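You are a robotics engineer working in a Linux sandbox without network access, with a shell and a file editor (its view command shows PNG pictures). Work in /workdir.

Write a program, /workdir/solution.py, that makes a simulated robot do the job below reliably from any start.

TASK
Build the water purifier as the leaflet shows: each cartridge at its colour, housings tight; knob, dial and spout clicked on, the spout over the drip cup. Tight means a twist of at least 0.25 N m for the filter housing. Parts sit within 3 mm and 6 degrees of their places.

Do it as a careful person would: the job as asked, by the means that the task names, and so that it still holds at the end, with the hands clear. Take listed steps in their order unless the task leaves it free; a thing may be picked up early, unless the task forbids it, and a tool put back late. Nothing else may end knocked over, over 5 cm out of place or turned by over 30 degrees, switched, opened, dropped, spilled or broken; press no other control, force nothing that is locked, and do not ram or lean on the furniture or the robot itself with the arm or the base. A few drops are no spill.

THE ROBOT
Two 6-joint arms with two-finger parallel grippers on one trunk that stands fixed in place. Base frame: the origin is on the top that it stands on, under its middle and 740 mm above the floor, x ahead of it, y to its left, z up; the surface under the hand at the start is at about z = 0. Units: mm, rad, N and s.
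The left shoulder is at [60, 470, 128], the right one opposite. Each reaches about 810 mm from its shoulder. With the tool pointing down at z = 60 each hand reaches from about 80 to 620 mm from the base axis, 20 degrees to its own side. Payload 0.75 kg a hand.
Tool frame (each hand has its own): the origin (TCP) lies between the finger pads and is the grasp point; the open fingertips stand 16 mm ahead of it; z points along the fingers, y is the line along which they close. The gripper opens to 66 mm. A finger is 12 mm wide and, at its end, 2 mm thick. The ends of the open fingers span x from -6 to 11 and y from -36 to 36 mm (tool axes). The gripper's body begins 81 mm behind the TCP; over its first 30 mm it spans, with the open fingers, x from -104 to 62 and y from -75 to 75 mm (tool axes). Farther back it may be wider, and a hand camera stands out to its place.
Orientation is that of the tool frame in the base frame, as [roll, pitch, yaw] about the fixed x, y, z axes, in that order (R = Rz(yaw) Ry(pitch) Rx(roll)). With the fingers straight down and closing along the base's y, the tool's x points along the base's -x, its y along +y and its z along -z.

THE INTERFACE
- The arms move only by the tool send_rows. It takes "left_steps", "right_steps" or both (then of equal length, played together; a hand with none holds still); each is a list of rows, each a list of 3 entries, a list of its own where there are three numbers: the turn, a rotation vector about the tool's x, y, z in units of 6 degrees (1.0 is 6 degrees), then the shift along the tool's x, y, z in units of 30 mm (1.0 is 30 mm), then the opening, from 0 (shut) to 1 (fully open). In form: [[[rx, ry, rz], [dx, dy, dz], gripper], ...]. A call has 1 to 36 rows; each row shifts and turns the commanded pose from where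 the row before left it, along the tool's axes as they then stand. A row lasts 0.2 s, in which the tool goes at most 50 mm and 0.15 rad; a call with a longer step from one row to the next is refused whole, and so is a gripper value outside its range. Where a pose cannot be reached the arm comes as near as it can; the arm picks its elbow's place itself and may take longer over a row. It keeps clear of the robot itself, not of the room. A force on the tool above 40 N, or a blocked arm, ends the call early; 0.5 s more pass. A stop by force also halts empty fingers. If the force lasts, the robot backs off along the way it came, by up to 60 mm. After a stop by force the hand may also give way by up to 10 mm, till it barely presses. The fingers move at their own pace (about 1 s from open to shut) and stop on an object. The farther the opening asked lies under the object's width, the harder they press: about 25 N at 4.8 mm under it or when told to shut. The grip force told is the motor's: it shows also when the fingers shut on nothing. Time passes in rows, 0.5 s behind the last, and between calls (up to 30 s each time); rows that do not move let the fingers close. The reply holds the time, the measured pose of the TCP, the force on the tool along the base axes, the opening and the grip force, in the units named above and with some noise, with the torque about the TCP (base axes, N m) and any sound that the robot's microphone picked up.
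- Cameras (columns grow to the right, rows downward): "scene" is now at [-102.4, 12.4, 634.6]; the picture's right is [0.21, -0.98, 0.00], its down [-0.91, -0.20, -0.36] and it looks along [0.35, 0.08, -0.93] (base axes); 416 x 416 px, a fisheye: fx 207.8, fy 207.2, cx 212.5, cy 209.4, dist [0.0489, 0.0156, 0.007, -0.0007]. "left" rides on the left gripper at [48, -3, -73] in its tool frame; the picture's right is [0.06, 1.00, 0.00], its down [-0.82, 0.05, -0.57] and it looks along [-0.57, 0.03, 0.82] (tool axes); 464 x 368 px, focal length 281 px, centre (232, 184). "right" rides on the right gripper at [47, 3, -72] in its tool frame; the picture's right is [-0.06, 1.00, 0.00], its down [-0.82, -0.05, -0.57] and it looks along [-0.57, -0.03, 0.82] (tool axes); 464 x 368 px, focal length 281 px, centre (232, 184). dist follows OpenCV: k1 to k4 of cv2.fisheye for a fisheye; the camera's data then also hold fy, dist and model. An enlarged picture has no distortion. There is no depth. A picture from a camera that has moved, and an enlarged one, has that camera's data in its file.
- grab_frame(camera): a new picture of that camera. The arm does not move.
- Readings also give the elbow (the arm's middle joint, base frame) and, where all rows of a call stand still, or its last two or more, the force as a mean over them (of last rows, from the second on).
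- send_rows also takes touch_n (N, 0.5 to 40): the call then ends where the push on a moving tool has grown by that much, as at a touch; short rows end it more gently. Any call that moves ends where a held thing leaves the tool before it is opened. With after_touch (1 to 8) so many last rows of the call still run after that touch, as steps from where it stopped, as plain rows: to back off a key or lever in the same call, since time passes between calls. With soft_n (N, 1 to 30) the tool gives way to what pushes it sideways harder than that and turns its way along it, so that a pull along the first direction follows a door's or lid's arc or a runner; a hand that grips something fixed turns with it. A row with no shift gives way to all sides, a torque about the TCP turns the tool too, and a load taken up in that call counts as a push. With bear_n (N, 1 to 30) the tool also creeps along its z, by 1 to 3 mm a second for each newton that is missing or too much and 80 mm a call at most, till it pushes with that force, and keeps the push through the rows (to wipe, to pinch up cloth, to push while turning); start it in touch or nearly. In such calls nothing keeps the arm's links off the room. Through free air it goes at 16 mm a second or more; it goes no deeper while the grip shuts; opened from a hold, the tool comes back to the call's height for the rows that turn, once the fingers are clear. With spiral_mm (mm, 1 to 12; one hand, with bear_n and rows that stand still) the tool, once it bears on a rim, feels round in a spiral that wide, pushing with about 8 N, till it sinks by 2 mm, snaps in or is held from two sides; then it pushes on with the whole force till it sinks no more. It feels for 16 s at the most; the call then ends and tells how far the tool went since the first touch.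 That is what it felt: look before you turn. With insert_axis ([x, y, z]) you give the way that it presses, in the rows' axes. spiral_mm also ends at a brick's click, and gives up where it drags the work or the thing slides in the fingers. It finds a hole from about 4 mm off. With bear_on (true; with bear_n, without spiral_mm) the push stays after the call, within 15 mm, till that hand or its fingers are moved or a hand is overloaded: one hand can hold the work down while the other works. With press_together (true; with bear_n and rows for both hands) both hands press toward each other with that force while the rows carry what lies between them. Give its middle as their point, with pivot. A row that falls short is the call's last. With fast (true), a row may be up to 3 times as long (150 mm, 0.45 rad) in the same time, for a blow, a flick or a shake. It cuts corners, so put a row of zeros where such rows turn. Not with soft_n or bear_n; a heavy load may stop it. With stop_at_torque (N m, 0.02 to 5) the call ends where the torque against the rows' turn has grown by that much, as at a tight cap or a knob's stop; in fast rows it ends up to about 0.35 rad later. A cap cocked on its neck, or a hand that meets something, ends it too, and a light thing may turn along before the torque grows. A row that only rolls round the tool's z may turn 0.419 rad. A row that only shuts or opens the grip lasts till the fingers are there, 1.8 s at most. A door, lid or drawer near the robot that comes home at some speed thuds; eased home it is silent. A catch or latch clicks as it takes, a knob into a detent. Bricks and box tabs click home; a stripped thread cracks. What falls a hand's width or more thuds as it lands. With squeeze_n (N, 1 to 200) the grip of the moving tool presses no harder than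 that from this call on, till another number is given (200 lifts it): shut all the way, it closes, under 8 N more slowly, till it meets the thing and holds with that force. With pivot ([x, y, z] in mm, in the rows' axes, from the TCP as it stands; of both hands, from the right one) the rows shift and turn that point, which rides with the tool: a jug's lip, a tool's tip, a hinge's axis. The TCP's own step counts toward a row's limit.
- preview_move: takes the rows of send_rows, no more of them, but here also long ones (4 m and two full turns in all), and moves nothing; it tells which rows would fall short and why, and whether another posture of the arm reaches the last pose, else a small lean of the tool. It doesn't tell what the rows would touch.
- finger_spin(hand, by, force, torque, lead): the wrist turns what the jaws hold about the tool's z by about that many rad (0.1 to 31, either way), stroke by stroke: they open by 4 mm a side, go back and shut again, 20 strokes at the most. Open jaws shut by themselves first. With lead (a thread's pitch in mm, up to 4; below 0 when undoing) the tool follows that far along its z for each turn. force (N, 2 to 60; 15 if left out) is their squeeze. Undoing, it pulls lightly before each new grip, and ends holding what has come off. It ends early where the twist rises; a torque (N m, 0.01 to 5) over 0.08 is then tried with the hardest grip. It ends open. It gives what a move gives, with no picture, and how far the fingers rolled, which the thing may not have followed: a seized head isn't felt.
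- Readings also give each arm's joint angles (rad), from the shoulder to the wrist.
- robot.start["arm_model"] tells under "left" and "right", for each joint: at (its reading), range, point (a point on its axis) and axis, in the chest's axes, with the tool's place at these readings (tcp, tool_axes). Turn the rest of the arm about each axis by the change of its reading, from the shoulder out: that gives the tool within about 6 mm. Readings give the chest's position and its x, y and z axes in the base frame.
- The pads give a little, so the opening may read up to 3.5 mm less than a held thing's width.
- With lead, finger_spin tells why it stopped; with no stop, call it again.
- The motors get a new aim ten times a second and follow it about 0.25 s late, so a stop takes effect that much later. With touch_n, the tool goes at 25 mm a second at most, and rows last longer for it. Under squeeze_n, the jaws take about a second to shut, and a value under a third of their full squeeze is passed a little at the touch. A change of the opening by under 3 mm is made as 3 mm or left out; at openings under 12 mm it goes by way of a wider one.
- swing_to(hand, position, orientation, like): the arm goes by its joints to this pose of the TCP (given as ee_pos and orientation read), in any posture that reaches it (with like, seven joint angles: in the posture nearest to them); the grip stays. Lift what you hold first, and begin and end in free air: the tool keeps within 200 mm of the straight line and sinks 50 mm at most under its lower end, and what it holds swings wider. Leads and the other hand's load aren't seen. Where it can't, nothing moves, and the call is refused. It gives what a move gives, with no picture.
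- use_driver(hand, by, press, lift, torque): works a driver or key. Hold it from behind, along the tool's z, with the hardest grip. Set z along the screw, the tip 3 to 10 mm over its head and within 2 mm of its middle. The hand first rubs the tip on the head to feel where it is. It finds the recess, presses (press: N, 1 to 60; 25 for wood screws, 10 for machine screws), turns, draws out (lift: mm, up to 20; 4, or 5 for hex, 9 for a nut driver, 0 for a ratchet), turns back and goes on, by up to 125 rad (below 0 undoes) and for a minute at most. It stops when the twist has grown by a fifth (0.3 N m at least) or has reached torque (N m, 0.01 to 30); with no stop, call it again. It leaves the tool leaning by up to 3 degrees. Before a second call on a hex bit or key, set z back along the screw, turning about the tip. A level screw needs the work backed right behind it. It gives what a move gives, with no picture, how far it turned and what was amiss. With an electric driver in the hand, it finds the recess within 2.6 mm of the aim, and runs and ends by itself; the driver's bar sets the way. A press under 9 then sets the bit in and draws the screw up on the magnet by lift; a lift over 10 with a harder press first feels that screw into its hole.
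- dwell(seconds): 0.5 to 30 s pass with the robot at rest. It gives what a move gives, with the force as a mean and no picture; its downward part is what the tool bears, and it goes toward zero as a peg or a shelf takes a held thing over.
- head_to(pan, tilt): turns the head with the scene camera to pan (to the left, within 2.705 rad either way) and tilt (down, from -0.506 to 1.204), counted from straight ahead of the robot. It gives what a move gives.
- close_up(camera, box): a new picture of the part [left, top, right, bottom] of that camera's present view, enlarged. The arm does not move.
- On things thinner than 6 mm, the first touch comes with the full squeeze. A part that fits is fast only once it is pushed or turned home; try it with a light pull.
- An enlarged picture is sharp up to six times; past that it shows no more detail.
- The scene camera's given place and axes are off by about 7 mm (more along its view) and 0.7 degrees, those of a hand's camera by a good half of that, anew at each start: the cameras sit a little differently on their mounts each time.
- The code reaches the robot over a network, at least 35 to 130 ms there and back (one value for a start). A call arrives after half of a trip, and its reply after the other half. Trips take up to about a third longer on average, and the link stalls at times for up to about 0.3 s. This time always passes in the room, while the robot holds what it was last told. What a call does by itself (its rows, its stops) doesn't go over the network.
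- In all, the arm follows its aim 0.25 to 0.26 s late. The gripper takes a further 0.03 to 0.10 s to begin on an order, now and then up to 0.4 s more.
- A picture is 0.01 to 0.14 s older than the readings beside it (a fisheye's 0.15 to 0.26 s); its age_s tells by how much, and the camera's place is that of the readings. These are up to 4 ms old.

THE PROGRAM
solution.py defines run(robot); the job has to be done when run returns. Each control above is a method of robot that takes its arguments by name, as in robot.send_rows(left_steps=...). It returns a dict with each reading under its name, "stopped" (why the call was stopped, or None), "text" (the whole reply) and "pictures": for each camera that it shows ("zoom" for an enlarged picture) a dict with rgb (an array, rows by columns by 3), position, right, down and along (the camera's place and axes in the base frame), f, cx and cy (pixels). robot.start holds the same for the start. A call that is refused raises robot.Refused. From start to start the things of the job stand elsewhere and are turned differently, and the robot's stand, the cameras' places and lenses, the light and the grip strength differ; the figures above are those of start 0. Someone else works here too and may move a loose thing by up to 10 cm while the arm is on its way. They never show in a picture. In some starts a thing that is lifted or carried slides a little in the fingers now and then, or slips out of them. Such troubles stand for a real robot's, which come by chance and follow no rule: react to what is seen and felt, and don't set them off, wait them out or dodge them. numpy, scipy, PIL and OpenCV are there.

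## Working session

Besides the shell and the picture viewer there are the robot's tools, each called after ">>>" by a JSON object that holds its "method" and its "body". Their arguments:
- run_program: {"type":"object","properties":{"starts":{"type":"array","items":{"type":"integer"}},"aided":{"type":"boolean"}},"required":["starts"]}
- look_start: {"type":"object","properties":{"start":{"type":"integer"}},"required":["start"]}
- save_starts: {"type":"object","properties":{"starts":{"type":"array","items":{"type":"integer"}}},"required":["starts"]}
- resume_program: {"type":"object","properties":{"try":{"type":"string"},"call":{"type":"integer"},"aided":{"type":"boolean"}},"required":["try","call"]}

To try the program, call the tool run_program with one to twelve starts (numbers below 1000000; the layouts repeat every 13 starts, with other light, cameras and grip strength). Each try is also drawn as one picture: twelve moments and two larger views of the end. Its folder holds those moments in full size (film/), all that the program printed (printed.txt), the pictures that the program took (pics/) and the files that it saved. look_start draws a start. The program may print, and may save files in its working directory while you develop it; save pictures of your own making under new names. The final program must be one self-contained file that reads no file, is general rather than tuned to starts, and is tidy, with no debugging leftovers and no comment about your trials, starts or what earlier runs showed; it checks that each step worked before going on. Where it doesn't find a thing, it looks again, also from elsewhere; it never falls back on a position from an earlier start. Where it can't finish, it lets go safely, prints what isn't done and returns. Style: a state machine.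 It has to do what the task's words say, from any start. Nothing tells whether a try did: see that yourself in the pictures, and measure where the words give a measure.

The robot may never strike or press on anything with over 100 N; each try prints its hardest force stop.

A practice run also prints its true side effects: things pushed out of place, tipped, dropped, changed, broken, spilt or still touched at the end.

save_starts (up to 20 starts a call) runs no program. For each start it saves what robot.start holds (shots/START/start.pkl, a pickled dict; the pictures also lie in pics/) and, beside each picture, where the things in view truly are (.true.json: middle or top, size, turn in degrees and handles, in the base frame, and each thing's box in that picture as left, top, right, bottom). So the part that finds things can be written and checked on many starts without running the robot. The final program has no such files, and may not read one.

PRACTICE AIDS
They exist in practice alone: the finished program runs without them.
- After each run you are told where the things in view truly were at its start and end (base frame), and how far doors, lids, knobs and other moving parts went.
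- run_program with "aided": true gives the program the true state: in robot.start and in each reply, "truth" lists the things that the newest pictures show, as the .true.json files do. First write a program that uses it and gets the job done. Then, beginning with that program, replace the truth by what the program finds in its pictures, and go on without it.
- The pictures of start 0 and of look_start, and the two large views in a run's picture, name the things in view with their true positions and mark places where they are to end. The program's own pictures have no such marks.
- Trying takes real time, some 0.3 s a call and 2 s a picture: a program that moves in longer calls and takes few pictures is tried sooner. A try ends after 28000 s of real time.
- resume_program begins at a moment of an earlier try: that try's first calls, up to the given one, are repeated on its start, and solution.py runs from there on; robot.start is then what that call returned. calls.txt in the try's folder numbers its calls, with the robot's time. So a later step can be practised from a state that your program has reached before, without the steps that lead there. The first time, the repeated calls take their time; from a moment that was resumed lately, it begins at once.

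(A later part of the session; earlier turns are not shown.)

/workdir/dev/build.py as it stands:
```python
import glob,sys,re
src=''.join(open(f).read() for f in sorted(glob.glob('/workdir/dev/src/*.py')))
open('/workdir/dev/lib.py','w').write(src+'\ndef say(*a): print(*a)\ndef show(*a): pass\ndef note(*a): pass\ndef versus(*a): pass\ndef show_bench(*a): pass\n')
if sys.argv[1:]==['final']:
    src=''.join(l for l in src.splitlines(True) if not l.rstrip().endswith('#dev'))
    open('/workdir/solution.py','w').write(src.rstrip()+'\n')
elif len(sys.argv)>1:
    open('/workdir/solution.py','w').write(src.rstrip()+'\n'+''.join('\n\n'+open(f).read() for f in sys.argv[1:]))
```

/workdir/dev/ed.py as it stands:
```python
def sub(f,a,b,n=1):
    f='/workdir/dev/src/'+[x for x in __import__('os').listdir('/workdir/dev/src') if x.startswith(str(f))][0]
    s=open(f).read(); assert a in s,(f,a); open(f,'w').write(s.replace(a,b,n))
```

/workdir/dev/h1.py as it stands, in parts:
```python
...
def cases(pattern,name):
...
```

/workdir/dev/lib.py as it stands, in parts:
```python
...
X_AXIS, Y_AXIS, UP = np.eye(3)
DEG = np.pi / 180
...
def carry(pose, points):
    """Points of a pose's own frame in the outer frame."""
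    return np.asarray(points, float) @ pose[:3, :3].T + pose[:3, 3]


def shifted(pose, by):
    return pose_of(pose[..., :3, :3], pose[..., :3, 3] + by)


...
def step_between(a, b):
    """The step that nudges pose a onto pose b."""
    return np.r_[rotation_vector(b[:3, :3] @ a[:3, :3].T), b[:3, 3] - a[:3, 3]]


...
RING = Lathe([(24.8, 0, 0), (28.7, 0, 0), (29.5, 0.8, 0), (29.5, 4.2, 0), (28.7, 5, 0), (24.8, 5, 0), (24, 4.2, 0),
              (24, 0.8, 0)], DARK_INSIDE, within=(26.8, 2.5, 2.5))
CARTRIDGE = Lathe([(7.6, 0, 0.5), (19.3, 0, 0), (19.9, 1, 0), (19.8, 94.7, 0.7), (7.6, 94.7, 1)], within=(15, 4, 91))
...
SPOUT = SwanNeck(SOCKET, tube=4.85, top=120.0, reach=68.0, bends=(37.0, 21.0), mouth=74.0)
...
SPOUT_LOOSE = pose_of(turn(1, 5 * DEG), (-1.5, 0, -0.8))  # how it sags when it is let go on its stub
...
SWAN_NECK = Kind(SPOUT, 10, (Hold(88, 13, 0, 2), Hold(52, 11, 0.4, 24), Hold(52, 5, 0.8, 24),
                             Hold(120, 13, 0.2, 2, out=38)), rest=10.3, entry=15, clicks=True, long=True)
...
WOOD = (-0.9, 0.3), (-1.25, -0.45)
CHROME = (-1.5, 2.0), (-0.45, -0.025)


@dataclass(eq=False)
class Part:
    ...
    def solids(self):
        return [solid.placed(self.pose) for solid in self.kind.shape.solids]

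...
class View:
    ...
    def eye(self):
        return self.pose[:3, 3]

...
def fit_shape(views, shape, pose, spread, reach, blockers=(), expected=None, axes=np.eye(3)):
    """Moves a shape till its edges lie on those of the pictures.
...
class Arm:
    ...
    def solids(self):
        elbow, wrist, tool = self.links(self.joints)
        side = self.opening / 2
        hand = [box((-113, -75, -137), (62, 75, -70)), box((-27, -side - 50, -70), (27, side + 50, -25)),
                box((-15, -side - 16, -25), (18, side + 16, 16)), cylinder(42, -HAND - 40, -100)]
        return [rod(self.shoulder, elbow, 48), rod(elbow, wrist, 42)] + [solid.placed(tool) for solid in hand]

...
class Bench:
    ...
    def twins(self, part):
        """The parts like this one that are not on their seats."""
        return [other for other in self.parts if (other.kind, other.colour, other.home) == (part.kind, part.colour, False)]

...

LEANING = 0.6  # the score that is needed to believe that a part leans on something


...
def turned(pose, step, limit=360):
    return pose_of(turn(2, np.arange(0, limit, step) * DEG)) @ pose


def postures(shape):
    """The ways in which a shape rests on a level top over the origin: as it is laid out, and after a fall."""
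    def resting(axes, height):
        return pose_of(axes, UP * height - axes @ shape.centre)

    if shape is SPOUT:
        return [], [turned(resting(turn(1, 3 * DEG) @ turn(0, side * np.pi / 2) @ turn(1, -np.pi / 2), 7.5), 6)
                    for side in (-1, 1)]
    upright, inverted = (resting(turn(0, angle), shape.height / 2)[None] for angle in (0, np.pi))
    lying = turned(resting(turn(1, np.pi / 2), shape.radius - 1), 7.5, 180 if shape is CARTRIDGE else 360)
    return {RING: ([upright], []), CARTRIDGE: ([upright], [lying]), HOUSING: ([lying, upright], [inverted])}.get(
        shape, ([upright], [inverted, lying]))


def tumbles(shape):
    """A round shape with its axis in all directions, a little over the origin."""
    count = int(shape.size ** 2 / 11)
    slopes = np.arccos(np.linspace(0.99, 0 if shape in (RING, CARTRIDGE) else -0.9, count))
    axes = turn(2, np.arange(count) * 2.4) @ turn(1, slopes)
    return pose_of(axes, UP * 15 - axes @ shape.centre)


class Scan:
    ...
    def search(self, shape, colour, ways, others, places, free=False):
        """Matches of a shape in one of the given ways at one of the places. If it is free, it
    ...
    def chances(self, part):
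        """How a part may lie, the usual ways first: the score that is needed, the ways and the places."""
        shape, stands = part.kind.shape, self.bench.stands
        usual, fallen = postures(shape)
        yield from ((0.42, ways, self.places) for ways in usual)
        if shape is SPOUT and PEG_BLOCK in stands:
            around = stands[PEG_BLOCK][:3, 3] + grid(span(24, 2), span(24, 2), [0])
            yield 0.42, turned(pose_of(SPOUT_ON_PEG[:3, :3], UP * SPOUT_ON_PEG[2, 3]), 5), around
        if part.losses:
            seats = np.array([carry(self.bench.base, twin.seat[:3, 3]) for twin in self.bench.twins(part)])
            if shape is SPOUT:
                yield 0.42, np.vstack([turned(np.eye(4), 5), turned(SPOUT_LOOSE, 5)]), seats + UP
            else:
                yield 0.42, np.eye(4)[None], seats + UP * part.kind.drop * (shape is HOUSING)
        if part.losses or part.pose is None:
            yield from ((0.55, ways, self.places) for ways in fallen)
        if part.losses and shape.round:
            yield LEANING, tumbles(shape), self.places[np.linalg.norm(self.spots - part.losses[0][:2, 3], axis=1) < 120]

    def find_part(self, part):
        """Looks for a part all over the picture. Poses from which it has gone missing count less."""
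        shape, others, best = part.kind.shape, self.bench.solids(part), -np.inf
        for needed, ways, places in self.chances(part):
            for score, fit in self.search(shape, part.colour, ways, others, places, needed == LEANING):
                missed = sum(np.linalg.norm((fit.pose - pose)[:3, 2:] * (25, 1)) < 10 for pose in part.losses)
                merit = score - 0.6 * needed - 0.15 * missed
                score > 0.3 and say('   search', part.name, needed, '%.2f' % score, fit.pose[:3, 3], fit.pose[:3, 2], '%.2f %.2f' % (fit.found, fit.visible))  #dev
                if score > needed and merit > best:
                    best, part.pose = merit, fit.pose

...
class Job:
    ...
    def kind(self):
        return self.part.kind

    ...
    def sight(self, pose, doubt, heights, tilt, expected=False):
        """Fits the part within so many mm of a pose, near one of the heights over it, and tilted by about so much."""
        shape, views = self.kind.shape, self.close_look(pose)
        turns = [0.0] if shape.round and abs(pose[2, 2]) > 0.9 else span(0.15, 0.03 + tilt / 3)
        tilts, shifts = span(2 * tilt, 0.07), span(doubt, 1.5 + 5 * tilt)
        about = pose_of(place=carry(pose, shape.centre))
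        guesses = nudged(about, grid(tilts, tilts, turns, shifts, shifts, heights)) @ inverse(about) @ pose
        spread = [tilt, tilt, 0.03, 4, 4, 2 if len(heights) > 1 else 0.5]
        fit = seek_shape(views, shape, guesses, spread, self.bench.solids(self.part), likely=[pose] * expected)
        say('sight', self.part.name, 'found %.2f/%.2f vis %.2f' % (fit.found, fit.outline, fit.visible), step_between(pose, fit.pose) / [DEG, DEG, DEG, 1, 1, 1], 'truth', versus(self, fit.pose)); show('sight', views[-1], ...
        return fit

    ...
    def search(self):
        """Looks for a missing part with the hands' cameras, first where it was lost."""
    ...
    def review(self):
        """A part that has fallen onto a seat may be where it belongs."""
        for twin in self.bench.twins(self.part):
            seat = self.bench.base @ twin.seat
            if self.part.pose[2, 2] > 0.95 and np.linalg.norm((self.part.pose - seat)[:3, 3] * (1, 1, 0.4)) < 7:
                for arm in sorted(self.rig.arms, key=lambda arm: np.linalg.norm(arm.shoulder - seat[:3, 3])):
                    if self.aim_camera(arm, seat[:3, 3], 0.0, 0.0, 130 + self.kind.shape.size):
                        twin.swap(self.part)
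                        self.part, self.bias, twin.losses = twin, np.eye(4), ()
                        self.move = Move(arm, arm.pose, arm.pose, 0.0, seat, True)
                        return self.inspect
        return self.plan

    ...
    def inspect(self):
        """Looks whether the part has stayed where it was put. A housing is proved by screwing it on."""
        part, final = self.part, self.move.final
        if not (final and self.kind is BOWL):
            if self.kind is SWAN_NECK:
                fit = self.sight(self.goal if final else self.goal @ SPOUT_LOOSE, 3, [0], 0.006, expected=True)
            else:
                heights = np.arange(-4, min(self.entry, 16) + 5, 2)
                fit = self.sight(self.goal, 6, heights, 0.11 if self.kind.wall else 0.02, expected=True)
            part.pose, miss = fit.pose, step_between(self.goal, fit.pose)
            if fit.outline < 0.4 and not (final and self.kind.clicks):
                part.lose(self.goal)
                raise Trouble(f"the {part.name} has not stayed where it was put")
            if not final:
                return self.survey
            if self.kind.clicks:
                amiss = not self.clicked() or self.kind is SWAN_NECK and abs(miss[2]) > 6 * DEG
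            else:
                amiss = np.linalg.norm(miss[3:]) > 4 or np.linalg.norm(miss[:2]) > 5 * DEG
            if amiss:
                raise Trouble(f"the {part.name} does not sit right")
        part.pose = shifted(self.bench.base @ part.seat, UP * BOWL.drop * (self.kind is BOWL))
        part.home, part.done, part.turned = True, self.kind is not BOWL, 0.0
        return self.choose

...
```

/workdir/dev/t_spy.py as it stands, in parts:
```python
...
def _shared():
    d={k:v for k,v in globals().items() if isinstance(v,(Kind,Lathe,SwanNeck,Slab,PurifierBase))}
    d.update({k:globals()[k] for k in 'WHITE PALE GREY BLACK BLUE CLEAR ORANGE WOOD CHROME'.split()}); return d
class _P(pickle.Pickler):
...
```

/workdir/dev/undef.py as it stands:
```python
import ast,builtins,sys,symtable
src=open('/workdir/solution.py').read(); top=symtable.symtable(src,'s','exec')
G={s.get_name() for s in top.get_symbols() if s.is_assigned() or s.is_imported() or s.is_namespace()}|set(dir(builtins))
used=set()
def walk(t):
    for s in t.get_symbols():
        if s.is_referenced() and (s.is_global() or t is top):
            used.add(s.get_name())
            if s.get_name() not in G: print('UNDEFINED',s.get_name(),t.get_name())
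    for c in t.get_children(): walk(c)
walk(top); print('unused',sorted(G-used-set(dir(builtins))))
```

View /tmp/a.png

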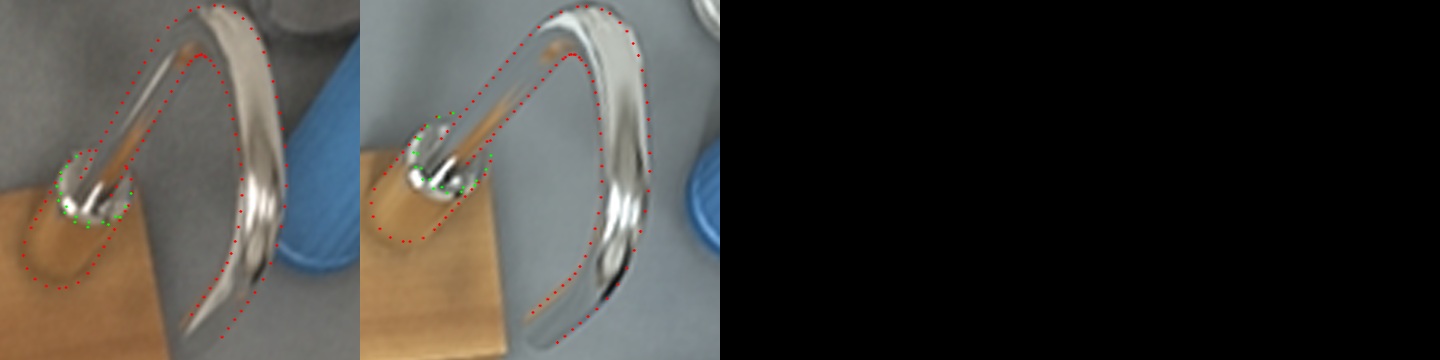

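```bash
cd /workdir/dev; cat > e.py <<'E'
from ed import sub
sub(65,'''np.arccos(np.linspace(0.99, 0 if shape in (RING, CARTRIDGE) else -0.9, count))''','''np.arccos(np.linspace(0.99, {RING: 0.3, CARTRIDGE: 0}.get(shape, -0.9), count))''')
sub(65,'''            if shape is SPOUT:
                yield 0.42, np.vstack([turned(np.eye(4), 5), turned(SPOUT_LOOSE, 5)]), seats + UP
''','''            if shape is SPOUT:
                yield ON_STUB, np.vstack([turned(np.eye(4), 4), turned(shifted(SPOUT_LOOSE, 3 * UP), 4)]), seats
''')
sub(65,'''            for score, fit in self.search(shape, part.colour, ways, others, places, needed == LEANING):
''','''            colour = MIRROR if needed == ON_STUB else part.colour
            for score, fit in self.search(shape, colour, ways, others, places, needed == LEANING):
''')
sub(65,'''LEANING = 0.6  # the score that is needed to believe that a part leans on something
''','''# The scores that are needed to believe that a part lies in some way.
USUAL, ON_STUB, FALLEN, LEANING = 0.42, 0.5, 0.55, 0.6
''')
sub(65,'0.42, ','USUAL, ',1); 
s=open('src/65_scan.py').read().replace('= USUAL, 0.5','= 0.42, 0.5').replace('(0.42, ways','(USUAL, ways').replace('yield 0.42','yield USUAL').replace('(0.55, ways','(FALLEN, ways'); open('src/65_scan.py','w').write(s)
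sub(20,'''CHROME = (-1.5, 2.0), (-0.45, -0.025)
''','''CHROME = (-1.5, 2.0), (-0.45, -0.025)
MIRROR = (-1.5, 2.0), (-0.45, 0.1)  # chrome over the white base
''')
sub(80,'''        spread = [tilt, tilt, 0.03, 4, 4, 2 if''','''        spread = [tilt, tilt, 0.03, min(doubt / 2, 4), min(doubt / 2, 4), 2 if''')
sub(80,'''self.kind is SWAN_NECK and abs(miss[2]) > 6 * DEG''','''self.kind is SWAN_NECK and fit.outline > 0.65 and abs(miss[2]) > 6 * DEG''')
sub(80,'''        for twin in self.bench.twins(self.part):
            seat''','''        for twin in self.bench.twins(self.part) * (not self.kind.clicks):
            seat''')
E
python3 e.py; sed -i "s/'WHITE PALE GREY BLACK BLUE CLEAR ORANGE WOOD CHROME'/'WHITE PALE GREY BLACK BLUE CLEAR ORANGE WOOD CHROME MIRROR'/" t_spy.py; grep -n 'USUAL' src/65_scan.py | cut -c1-100; python3 build.py; python3 d2.py 039_start44 2>&1 | cut -c1-200
cat > x.py <<'E'
from h1 import *
import lib; lib.say=lambda *a:0
for w,job,view,t,fix,near in list(cases('039_start4[027]','sealing'))+list(cases('029_start[23]*','sealing')):
    if 'sight' not in w or t['foot_top_z'][0]<20: continue
    goal=min((job.bench.base@p.seat for p in job.bench.parts[:3]),key=lambda g:np.linalg.norm(g[:3,3]-carry(fix,t['centre'])))
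    f=fit_shape([view],RING,goal,[.11,.11,.03,3,3,2],2.5,job.bench.solids(*job.bench.parts[:3]))
    print(w[14:],t['foot_top_z'],t['tilt'],'%.2f/%.2f vis %.2f'%(f.found,f.outline,f.visible),step_between(goal,f.pose)/[DEG,DEG,DEG,1,1,1])
E
python3 x.py 2>&1 | head -40
```

```text
4:USUAL, ON_STUB, FALLEN, LEANING = 0.42, 0.5, 0.55, 0.6
165:        yield from ((USUAL, ways, self.places) for ways in usual)
168:            yield USUAL, turned(pose_of(SPOUT_ON_PEG[:3, :3], UP * SPOUT_ON_PEG[2, 3]), 5), arou
174:                yield USUAL, np.eye(4)[None], seats + UP * part.kind.drop * (shape is HOUSING)
039_start44/w0098_bench.pkl sealing ring [-105.   25.   40.] [21.0, 59.0] 23 -> (array([-4.39, -1.09,  4.65]), 24, np.float64(0.91)) 2s
039_start44/w0132_bench.pkl sealing ring [-111.   15.   44.] [23.0, 65.0] 35 -> (array([12.19, -5.86, -6.42]), 24, np.float64(0.84)) 3s
039_start44/w0132_bench.pkl sealing ring [-109.   26.   40.] [21.0, 59.0] 23 -> (array([-5.86, -1.61,  6.85]), 25, np.float64(0.79)) 2s
039_start44/w0181_bench.pkl sealing ring [-130.    2.   38.] [24.0, 52.0] 20 -> (array([ 35.73,  89.52, -26.28]), 0, np.float64(1.0)) 3s
039_start44/w0181_bench.pkl sealing ring [-116.   34.   36.] [28.0, 44.0] 11 -> (array([  0.1 , 108.33, -15.37]), 0, np.float64(0.99)) 2s
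039_start44/w0222_bench.pkl sealing ring [-134.    3.   38.] [23.0, 52.0] 19 -> (array([ 30.68,  80.19, -25.17]), 0, np.float64(0.99)) 2s
039_start44/w0222_bench.pkl sealing ring [-115.   35.   29.] [26.0, 31.0] 0 -> (array([ -4.9 , 103.79,  -6.1 ]), 0, np.float64(1.0)) 2s
039_start44/w0262_bench.pkl sealing ring [-142.    7.   38.] [22.0, 53.0] 19 -> (array([ 27.25,  74.05, -29.71]), 0, np.float64(1.0)) 2s
039_start44/w0310_bench.pkl sealing ring [-167.   15.   25.] [-1.0, 50.0] 53 -> (array([ 15.34,  71.13, -15.58]), 1, np.float64(1.0)) 2s
039_start40/w0109_sight.pkl [26.0, 31.0] 0 1.00/1.00 vis 0.22 [ 0.07  0.13 -0.   -0.73  0.04 -0.63]
039_start40/w0125_sight.pkl [26.0, 31.0] 0 1.00/1.00 vis 0.20 [ 0.15 -0.26 -0.   -0.62  0.19 -0.93]
039_start42/w0078_sight.pkl [26.0, 31.0] 0 1.00/1.00 vis 0.32 [ 0.35  0.04  0.   -0.77  0.28 -1.47]
039_start42/w0111_sight.pkl [26.0, 31.0] 0 1.00/1.00 vis 0.20 [ 0.28  0.38 -0.    0.02 -0.05 -1.31]
039_start47/w0078_sight.pkl [26.0, 31.0] 0 1.00/1.00 vis 0.25 [ 0.81  0.26 -0.   -0.91  0.38 -0.77]
039_start47/w0112_sight.pkl [26.0, 31.0] 0 1.00/1.00 vis 0.20 [ 0.31  0.57  0.   -0.63 -0.41 -0.41]
029_start27/w0120_sight.pkl [26.0, 31.0] 0 1.00/1.00 vis 0.22 [ 0.09 -0.07 -0.   -0.7   0.14 -0.12]
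029_start27/w0161_sight.pkl [26.0, 31.0] 0 1.00/1.00 vis 0.30 [-0.48  0.54 -0.   -1.01 -0.6  -0.34]
029_start27/w0193_sight.pkl [23.0, 53.0] 18 0.95/0.95 vis 0.63 [17.24  4.22  0.05 -0.24 -0.67  9.32]
029_start27/w0203_sight.pkl [22.0, 55.0] 21 0.99/0.99 vis 0.69 [19.41  6.8   0.02  0.17 -1.11  9.16]
029_start27/w0213_sight.pkl [22.0, 55.0] 21 0.99/0.99 vis 0.70 [19.61  5.93  0.02  0.08 -1.03  9.4 ]
029_start27/w0220_sight.pkl [23.0, 54.0] 19 0.99/0.99 vis 0.69 [18.01  6.61  0.02 -0.21 -1.13  9.57]
029_start27/w0229_sight.pkl [22.0, 54.0] 20 0.99/0.99 vis 0.68 [17.76  8.41  0.01 -0.29 -0.46  8.97]
029_start27/w0236_sight.pkl [22.0, 54.0] 19 0.99/0.99 vis 0.67 [18.02  6.98  0.02 -0.15 -0.83  8.47]
029_start27/w0246_sight.pkl [25.0, 50.0] 15 0.90/0.90 vis 0.65 [13.35  6.76  0.01 -0.32 -0.12  8.23]
029_start27/w0253_sight.pkl [26.0, 31.0] 0 1.00/1.00 vis 0.37 [ 0.12 -0.11 -0.   -0.44 -0.32 -0.64]
029_start28/w0083_sight.pkl [26.0, 31.0] 0 1.00/1.00 vis 0.20 [-0.4   0.29 -0.    0.61  0.21 -0.03]
029_start28/w0116_sight.pkl [27.0, 46.0] 11 1.00/1.00 vis 0.49 [10.34  0.85 -0.08  0.4   0.46  7.51]
029_start28/w0124_sight.pkl [26.0, 31.0] 0 1.00/1.00 vis 0.23 [-0.09 -0.04  0.   -0.02  0.99 -0.42]
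029_start28/w0163_sight.pkl [22.0, 53.0] 19 0.59/0.59 vis 0.51 [16.27 -4.85  0.08  0.57 -0.06  7.4 ]
029_start28/w0179_sight.pkl [22.0, 55.0] 21 0.72/0.72 vis 0.33 [15.42  5.1  -0.08  0.42  0.26  1.73]
029_start28/w0186_sight.pkl [22.0, 54.0] 20 0.70/0.70 vis 0.33 [12.64  4.49 -0.05  0.56  0.13  0.33]
029_start28/w0194_sight.pkl [22.0, 55.0] 20 0.69/0.69 vis 0.30 [13.04  4.27 -0.1   0.61  0.13  0.6 ]
029_start28/w0201_sight.pkl [22.0, 55.0] 21 0.72/0.72 vis 0.36 [15.14  5.01 -0.02  0.39  0.04  1.14]
029_start28/w0209_sight.pkl [22.0, 55.0] 20 0.72/0.72 vis 0.37 [14.14  4.3  -0.02  0.51  0.16  0.9 ]
029_start28/w0218_sight.pkl [22.0, 54.0] 20 0.75/0.75 vis 0.36 [13.99  6.29 -0.01  0.44  0.45  0.84]
029_start28/w0225_sight.pkl [21.0, 56.0] 21 0.97/0.97 vis 0.71 [20.43 -5.15 -0.    0.22 -0.32  9.97]
029_start29/w0079_sight.pkl [26.0, 31.0] 0 1.00/1.00 vis 0.24 [ 0.4  -0.26  0.    0.04  0.45 -1.06]
029_start29/w0113_sight.pkl [26.0, 31.0] 0 1.00/1.00 vis 0.22 [-0.01 -0.19  0.   -0.09  0.21 -1.02]
029_start29/w0149_sight.pkl [26.0, 31.0] 0 1.00/1.00 vis 0.22 [-0.55 -0.27 -0.   -0.48  0.53 -0.03]
029_start30/w0089_sight.pkl [26.0, 31.0] 0 1.00/1.00 vis 0.20 [ 0.08  0.3  -0.   -0.26  0.63 -0.79]
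029_start30/w0132_sight.pkl [26.0, 47.0] 11 1.00/1.00 vis 0.43 [10.13  3.7   0.01 -0.58  0.03  7.1 ]
029_start30/w0144_sight.pkl [26.0, 31.0] 0 1.00/1.00 vis 0.25 [-0.2   0.74  0.   -1.04  1.18 -0.47]
029_start30/w0213_sight.pkl [26.0, 31.0] 0 0.00/0.00 vis 0.00 [0. 0. 0. 0. 0. 0.]
029_start30/w0235_sight.pkl [26.0, 31.0] 0 1.00/1.00 vis 0.28 [-0.32  0.08 -0.    0.08  1.3  -0.51]
029_start35/w0158_sight.pkl [21.0, 57.0] 23 0.34/0.34 vis 0.43 [ 1.68  8.15 -0.01 -0.52 -1.34  2.65]
029_start35/w0172_sight.pkl [21.0, 57.0] 23 0.34/0.34 vis 0.37 [ 7.3  -0.57 -0.03  2.24 -0.18 -1.06]
029_start35/w0179_sight.pkl [21.0, 57.0] 23 0.32/0.32 vis 0.32 [ 2.6  -1.77  0.01  2.32  0.68 -1.98]
029_start35/w0186_sight.pkl [21.0, 57.0] 23 0.32/0.32 vis 0.31 [ 1.17 -2.93  0.01  2.36  0.75 -1.92]
```

```bash
cd /workdir/dev; python3 build.py t_spy.py; python3 undef.py
```

```text
unused ['io', 'load_state', 'run', 'sys', 'wrap']
```

>>> {"method": "run_program", "body": {"starts": [1001,1004,1009,1006], "aided": true}}

```text
start 1001: the program ran to its end; ended at 320 s after 184 calls; force stops 0; side effects: none; picture: runs/042_start1001/film.png
truly, at the start (base frame, mm): purifier base middle [273.0, 33.0, 28.0], turned 156.0 degrees; sealing ring middle [377.0, 315.0, 17.0], turned -79.0 degrees; sediment cartridge middle [318.0, -372.0, 48.0], turned -26.0 degrees; sealing ring middle [360.0, 403.0, 17.0], turned -79.0 degrees; carbon cartridge middle [261.0, -470.0, 48.0], turned -103.0 degrees; sealing ring middle [343.0, 492.0, 17.0], turned -79.0 degrees; membrane cartridge middle [395.0, -259.0, 48.0], turned 60.0 degrees; spout collar middle [248.0, 264.0, 5.0], turned -68.0 degrees; drip cup middle [196.0, -228.0, 11.0], turned 112.0 degrees; drip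 grille middle [494.0, 448.0, 5.0], turned -50.0 degrees; filter housing middle [464.0, -160.0, 29.0], turned -14.0 degrees; filter housing middle [493.0, -298.0, 57.0], turned -85.0 degrees; filter housing middle [445.0, -403.0, 29.0], turned -160.0 degrees; swan-neck spout middle [313.0, -147.0, 73.0], turned -104.0 degrees; flow knob middle [80.0, -260.0, 10.0], turned 38.0 degrees; month dial middle [193.0, -303.0, 7.0], turned 97.0 degrees
truly, at the end (base frame, mm): purifier base middle [273.0, 33.0, 28.0], turned 156.0 degrees; sealing ring middle [377.0, 315.0, 17.0], turned -79.0 degrees; sediment cartridge middle [318.0, -372.0, 48.0], turned -26.0 degrees; sealing ring middle [360.0, 403.0, 17.0], turned -79.0 degrees; carbon cartridge middle [261.0, -470.0, 48.0], turned -103.0 degrees; sealing ring middle [343.0, 492.0, 17.0], turned -79.0 degrees; membrane cartridge middle [395.0, -259.0, 48.0], turned 60.0 degrees; spout collar middle [143.0, 53.0, 31.0], turned 55.0 degrees; drip cup middle [196.0, -228.0, 11.0], turned 112.0 degrees; drip grille middle [494.0, 448.0, 5.0], turned -50.0 degrees; filter housing middle [464.0, -160.0, 29.0], turned -14.0 degrees; filter housing middle [493.0, -298.0, 57.0], turned -85.0 degrees; filter housing middle [445.0, -403.0, 29.0], turned -160.0 degrees; swan-neck spout middle [155.0, 81.0, 99.0], turned 156.0 degrees; flow knob middle [80.0, -260.0, 10.0], turned 38.0 degrees; month dial middle [193.0, -303.0, 7.0], turned 97.0 degrees
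setback: the spout collar is not in the fingers
the purifier is built

start 1004: the program ran to its end; ended at 272 s after 153 calls; force stops 0; side effects: none; picture: runs/042_start1004/film.png
truly, at the start (base frame, mm): purifier base middle [274.0, 54.0, 28.0], turned 13.0 degrees; sealing ring middle [379.0, 265.0, 17.0], turned -90.0 degrees; sediment cartridge middle [352.0, -361.0, 48.0], turned 20.0 degrees; sealing ring middle [379.0, 355.0, 17.0], turned -90.0 degrees; carbon cartridge middle [291.0, -442.0, 48.0], turned -13.0 degrees; sealing ring middle [379.0, 445.0, 17.0], turned -90.0 degrees; membrane cartridge middle [299.0, -238.0, 48.0], turned -74.0 degrees; spout collar middle [483.0, 302.0, 5.0], turned -143.0 degrees; drip cup middle [582.0, -276.0, 11.0], turned 93.0 degrees; drip grille middle [171.0, 277.0, 5.0], turned -36.0 degrees; filter housing middle [476.0, -173.0, 29.0], turned -42.0 degrees; filter housing middle [423.0, -277.0, 57.0], turned -80.0 degrees; filter housing middle [454.0, -461.0, 29.0], turned -131.0 degrees; swan-neck spout middle [329.0, -147.0, 73.0], turned -103.0 degrees; flow knob middle [502.0, 19.0, 10.0], turned -160.0 degrees; month dial middle [127.0, -276.0, 7.0], turned 83.0 degrees
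truly, at the end (base frame, mm): purifier base middle [274.0, 54.0, 28.0], turned 13.0 degrees; sealing ring middle [379.0, 265.0, 17.0], turned -90.0 degrees; sediment cartridge middle [352.0, -361.0, 48.0], turned 20.0 degrees; sealing ring middle [379.0, 355.0, 17.0], turned -90.0 degrees; carbon cartridge middle [291.0, -442.0, 48.0], turned -13.0 degrees; sealing ring middle [379.0, 445.0, 17.0], turned -90.0 degrees; membrane cartridge middle [299.0, -238.0, 48.0], turned -74.0 degrees; spout collar middle [391.0, 116.0, 31.0], turned -44.0 degrees; drip cup middle [582.0, -276.0, 11.0], turned 93.0 degrees; drip grille middle [171.0, 277.0, 5.0], turned -36.0 degrees; filter housing middle [476.0, -173.0, 29.0], turned -42.0 degrees; filter housing middle [423.0, -277.0, 57.0], turned -80.0 degrees; filter housing middle [454.0, -461.0, 29.0], turned -131.0 degrees; swan-neck spout middle [394.0, 85.0, 99.0], turned 8.0 degrees; flow knob middle [502.0, 19.0, 10.0], turned -160.0 degrees; month dial middle [127.0, -276.0, 7.0], turned 83.0 degrees
setback: the spout has slid in the fingers
the purifier is built

start 1009: the program ran to its end; ended at 238 s after 129 calls; force stops 0; side effects: none; picture: runs/042_start1009/film.png
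truly, at the start (base frame, mm): purifier base middle [265.0, 42.0, 28.0], turned -179.0 degrees; sealing ring middle [303.0, 270.0, 17.0], turned -61.0 degrees; sediment cartridge middle [181.0, -259.0, 48.0], turned -74.0 degrees; sealing ring middle [259.0, 348.0, 17.0], turned -61.0 degrees; carbon cartridge middle [310.0, -446.0, 48.0], turned 37.0 degrees; sealing ring middle [215.0, 427.0, 17.0], turned -61.0 degrees; membrane cartridge middle [257.0, -288.0, 48.0], turned -115.0 degrees; spout collar middle [217.0, 168.0, 5.0], turned -49.0 degrees; drip cup middle [215.0, -374.0, 11.0], turned 154.0 degrees; drip grille middle [396.0, 353.0, 5.0], turned -85.0 degrees; filter housing middle [383.0, -158.0, 29.0], turned -57.0 degrees; filter housing middle [429.0, -303.0, 29.0], turned 160.0 degrees; filter housing middle [444.0, -401.0, 57.0], turned -96.0 degrees; swan-neck spout middle [251.0, -159.0, 73.0], turned -117.0 degrees; flow knob middle [281.0, -84.0, 10.0], turned 46.0 degrees; month dial middle [127.0, -136.0, 7.0], turned 40.0 degrees
truly, at the end (base frame, mm): purifier base middle [265.0, 42.0, 28.0], turned -179.0 degrees; sealing ring middle [303.0, 270.0, 17.0], turned -61.0 degrees; sediment cartridge middle [181.0, -259.0, 48.0], turned -74.0 degrees; sealing ring middle [259.0, 348.0, 17.0], turned -61.0 degrees; carbon cartridge middle [310.0, -446.0, 48.0], turned 37.0 degrees; sealing ring middle [215.0, 427.0, 17.0], turned -61.0 degrees; membrane cartridge middle [257.0, -288.0, 48.0], turned -115.0 degrees; spout collar middle [139.0, 7.0, 31.0], turned 14.0 degrees; drip cup middle [215.0, -374.0, 11.0], turned 154.0 degrees; drip grille middle [396.0, 353.0, 5.0], turned -85.0 degrees; filter housing middle [383.0, -158.0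, 29.0], turned -57.0 degrees; filter housing middle [429.0, -303.0, 29.0], turned 160.0 degrees; filter housing middle [444.0, -401.0, 57.0], turned -96.0 degrees; swan-neck spout middle [140.0, 38.0, 99.0], turned 178.0 degrees; flow knob middle [281.0, -84.0, 10.0], turned 46.0 degrees; month dial middle [127.0, -136.0, 7.0], turned 40.0 degrees
the purifier is built

start 1006: the program ran to its end; ended at 511 s after 327 calls; force stops 0; side effects: none; picture: runs/042_start1006/film.png
truly, at the start (base frame, mm): purifier base middle [401.0, -55.0, 28.0], turned -103.0 degrees; sealing ring middle [362.0, 173.0, 17.0], turned -90.0 degrees; sediment cartridge middle [377.0, -386.0, 48.0], turned -158.0 degrees; sealing ring middle [362.0, 263.0, 17.0], turned -90.0 degrees; carbon cartridge middle [348.0, -519.0, 48.0], turned -57.0 degrees; sealing ring middle [361.0, 353.0, 17.0], turned -90.0 degrees; membrane cartridge middle [426.0, -316.0, 48.0], turned -80.0 degrees; spout collar middle [189.0, 72.0, 5.0], turned 56.0 degrees; drip cup middle [198.0, -135.0, 11.0], turned -42.0 degrees; drip grille middle [600.0, 370.0, 5.0], turned -138.0 degrees; filter housing middle [535.0, -316.0, 29.0], turned -65.0 degrees; filter housing middle [501.0, -413.0, 29.0], turned 177.0 degrees; filter housing middle [487.0, -531.0, 29.0], turned -98.0 degrees; swan-neck spout middle [326.0, -274.0, 73.0], turned -90.0 degrees; flow knob middle [205.0, -48.0, 10.0], turned 6.0 degrees; month dial middle [237.0, -250.0, 7.0], turned 8.0 degrees
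truly, at the end (base frame, mm): purifier base middle [401.0, -55.0, 28.0], turned -103.0 degrees; sealing ring middle [362.0, 173.0, 17.0], turned -90.0 degrees; sediment cartridge middle [377.0, -386.0, 48.0], turned -158.0 degrees; sealing ring middle [362.0, 263.0, 17.0], turned -90.0 degrees; carbon cartridge middle [348.0, -519.0, 48.0], turned -57.0 degrees; sealing ring middle [361.0, 353.0, 17.0], turned -90.0 degrees; membrane cartridge middle [426.0, -316.0, 48.0], turned -80.0 degrees; spout collar middle [406.0, -186.0, 31.0], turned 16.0 degrees; drip cup middle [198.0, -135.0, 11.0], turned -42.0 degrees; drip grille middle [600.0, 370.0, 5.0], turned -138.0 degrees; filter housing middle [535.0, -316.0, 29.0], turned -65.0 degrees; filter housing middle [501.0, -413.0, 29.0], turned 177.0 degrees; filter housing middle [487.0, -531.0, 29.0], turned -98.0 degrees; swan-neck spout middle [375.0, -178.0, 99.0], turned -104.0 degrees; flow knob middle [205.0, -48.0, 10.0], turned 6.0 degrees; month dial middle [237.0, -250.0, 7.0], turned 8.0 degrees
setback: the spout does not go on
setback: the spout has not clicked on
the purifier is built
```

```bash
cd /workdir; cat runs/042_start1006/log.txt | grep -v 'search\|^left\|^right\|^--\|^head\|seek' | cut -c1-175 | tail -90
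```

```text
down to 8 [-0.24  2.06 14.78] [-1.9, -1.4, 3.1]
down to 8 [ 0.75  2.25 14.49] [2.9, 3.4, 7.8]
centred 0.8 [-0.23 -0.45 19.12]
down to 8 [ 1.67  1.33 14.78] [-1.2, -0.6, 4.8]
down to 8 [ 1.83  1.39 14.67] [0.6, -1.1, 4.0]
centred 1.0 [-0.08 -0.94 18.34]
down to 8 [ 1.16  2.05 14.17] [-0.1, 0.1, 3.0]
down to 8 [ 0.49  1.03 14.17] [-2.3, -0.9, 0.3]
centred 1.1 [ 0.22  0.4  19.21]
down to 8 [ 2.24  1.56 14.06] [2.9, 2.2, 6.7]
down to 8 [ 2.58  1.71 13.95] [0.8, 1.2, 5.2]
centred 1.7 [ 0.22  0.03 19.61]
down to 8 [ 0.54  1.07 14.09] [-0.6, -1.0, 1.4]
down to 8 [ 1.27  0.75 13.97] [-1.2, -1.4, 3.0]
centred 0.6 [ 0.27  0.02 17.4 ]
down to 8 [ 2.15  3.74 13.39] [3.4, 3.8, 7.1]
down to 8 [ 1.29  1.79 13.57] [-3.5, -1.8, 0.1]
centred 1.1 [-1.08  0.23 17.55]
down to 8 [ 2.47  2.   13.46] [0.8, 1.0, 4.9]
down to 8 [ 2.89  2.12 13.45] [1.8, 1.3, 5.3]
centred 1.1 [-0.31 -0.27 16.42]
down to 8 [ 1.08  0.99 13.29] [-1.0, -0.8, 2.3]
down to 8 [ 0.94  0.82 13.29] [2.3, 1.3, 3.6]
centred 0.6 [ 0.29  0.51 17.11]
down to 8 [ 0.66  0.49 13.08] [0.2, 1.0, 0.9]
down to 8 [ 1.43  0.95 12.98] [-0.2, -0.7, 2.6]
centred 0.5 [-0.22 -0.14 17.41]
down to 8 [ 0.68  2.27 12.99] [2.3, 2.1, 6.3]
down to 8 [ 0.37  1.05 12.97] [-3.8, -2.0, -0.6]
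centred 1.5 [ 0.15 -0.25 15.54]
down to 8 [ 2.22  2.28 12.77] [3.5, 3.5, 6.1]
down to 8 [ 1.62  1.85 12.78] [0.8, -1.0, 1.2]
centred 0.5 [-0.05  0.45 16.8 ]
TROUBLE insert the spout does not go on
base found 0.74 vis 0.43 [-0.17  0.05  0.15 -0.48 -0.53 -0.44] sd [0.27 0.36 0.26]
grip 0.69/0.73 vis 0.55 [ 0.56  2.79  0.85  1.52  0.43 -2.91] opening 9.6 truth [ 2.9 -2.2  0.7  2.8  3. ] before [ 4.7 -3.3 -3.5  0.2  3. ]
base found 0.77 vis 0.18 [-0.   -0.07 -0.02 -0.27 -0.19  1.35] sd [0.29 0.21 0.51]
base found 0.69 vis 0.21 [-0.06 -0.03  0.01 -0.81  0.78 -0.62] sd [0.31 0.58 0.36]
grip 0.70/0.74 vis 0.55 [ 0.62 -0.72  0.67 -1.26 -1.   -0.42] opening 9.6 truth [ 3.1 -2.7  0.1  0.8  2. ] before [ 2.  -1.6  0.   0.1  2. ]
centred 0.8 [-0.26 -0.08 19.79]
down to 8 [ 3.26  2.16 14.91] [0.7, 0.8, 4.8]
down to 8 [ 3.32  1.17 15.1 ] [3.5, 2.5, 6.2]
centred 0.6 [ 0.08 -0.37 18.66]
down to 8 [ 0.79  1.64 14.93] [0.8, 1.2, 6.0]
down to 8 [ 0.65  1.3  14.93] [-2.4, -2.0, 5.3]
centred 0.5 [ 0.14  0.32 18.6 ]
down to 8 [ 1.7   1.83 14.63] [0.1, -0.4, 3.0]
down to 8 [ 2.1   2.06 14.52] [0.8, -0.5, 4.8]
centred 0.8 [ 0.22 -0.15 17.77]
down to 8 [ 1.89  1.71 14.52] [1.9, -0.2, 4.9]
down to 8 [ 1.89  1.61 14.42] [-0.2, -0.9, 4.4]
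centred 0.6 [-0.54  0.18 18.19]
down to 8 [ 3.22  1.95 14.02] [3.1, 2.2, 7.6]
down to 8 [ 3.94  1.84 14.1 ] [-0.8, -0.4, 4.5]
centred 0.4 [-0.23  0.18 17.77]
down to 8 [ 1.97  2.29 13.82] [-0.3, -0.8, 3.5]
down to 8 [ 1.62  1.72 13.82] [-3.8, -3.2, 1.5]
centred 0.4 [ 0.12  0.29 17.98]
down to 8 [ 1.88  2.14 13.53] [1.1, 0.0, 4.2]
down to 8 [ 1.95  1.88 13.52] [-0.6, -0.8, 4.4]
centred 0.9 [-0.04  0.26 18.35]
down to 8 [ 1.73  2.43 13.44] [3.8, 3.2, 4.6]
down to 8 [ 2.44  1.79 13.42] [1.6, 1.2, 4.2]
centred 1.1 [-0.25  0.43 16.48]
down to 8 [-0.39  0.86  7.99] [-2.3, -1.6, -1.1]
down to 4 [-0.2   1.36  3.3 ] [2.9, 3.4, -0.6]
press 25 [ -9.73  -0.18 -10.41] [-5.4, -4.5, -2.6] []
press 30 [-32.91   2.76 -32.1 ] [-0.7, -0.8, -1.5] []
TROUBLE click the spout has not clicked on
base found 0.76 vis 0.39 [ 0.04 -0.01  0.02  2.19 -1.28 -0.87] sd [0.19 0.38 0.35]
grip 0.60/0.63 vis 0.63 [ -0.88 -24.04   1.82  12.83   0.69 -22.93] opening 9.6 truth [ 0.6 -1.8  1.1 19.6 21. ] before [  7.4  -5.4 -12.    6.6  21. ]
base found 0.86 vis 0.30 [-0.04 -0.04  0.03  0.89  0.05  0.4 ] sd [0.18 0.19 0.43]
base found 0.70 vis 0.23 [-0.03 -0.11 -0.07 -1.54 -0.38 -0.25] sd [0.3  0.58 0.36]
grip 0.68/0.73 vis 0.56 [-0.31 -1.57 -0.11 -2.39  0.12 -0.42] opening 9.6 truth [ 3.7 -2.4 -0.6  1.7  3. ] before [ 1.8 -2.1  0.7  0.2  3. ]
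centred 0.7 [ 0.42 -0.17 18.45]
down to 8 [ 0.71  1.1  15.43] [-1.3, -0.9, 4.8]
down to 8 [ 0.52  0.99 15.41] [2.0, 1.5, 6.0]
centred 0.4 [-0.01 -0.22 19.07]
down to 8 [ 0.09  1.22 15.17] [1.0, 0.5, 5.4]
down to 8 [ 0.18  1.35 15.15] [-0.8, -0.1, 6.6]
centred 0.6 [-0.3   0.19 18.67]
down to 8 [-0.22  0.63 15.17] [2.3, 1.7, 6.5]
down to 8 [-0.2   0.56 15.15] [1.0, 0.5, 6.2]
centred 0.6 [ 0.36 -0.41 18.98]
down to 8 [ 0.19 -0.72  8.53] [-0.5, -0.1, -1.5]
down to 4 [-0.13 -1.11  4.27] [-5.2, -3.5, -3.8]
   ! 322 None ['heard: snap']
press 25 [ 2.44 -0.72 -9.21] [2.4, 1.5, -1.3] ['snap']
sight spout found 0.75/0.79 vis 0.62 [-0.47  0.38  1.16 -0.75  0.04  0.24] truth [ 1.2 -1.9  0.5  0.6  0. ]
TRUTH spout [126.   2.] z[36.0, 161.0] tilt 0 yaw -1 base [401.0, -55.0, 28.0] -103.0
```

```bash
cd /workdir; wc -l dev/src/*.py
```

```text
   156 dev/src/10_geometry.py
   365 dev/src/20_shapes.py
   224 dev/src/30_vision.py
   328 dev/src/40_arm.py
   159 dev/src/50_planning.py
   187 dev/src/55_bench.py
   173 dev/src/60_survey.py
   204 dev/src/65_scan.py
   620 dev/src/80_job.py
  2416 total
```

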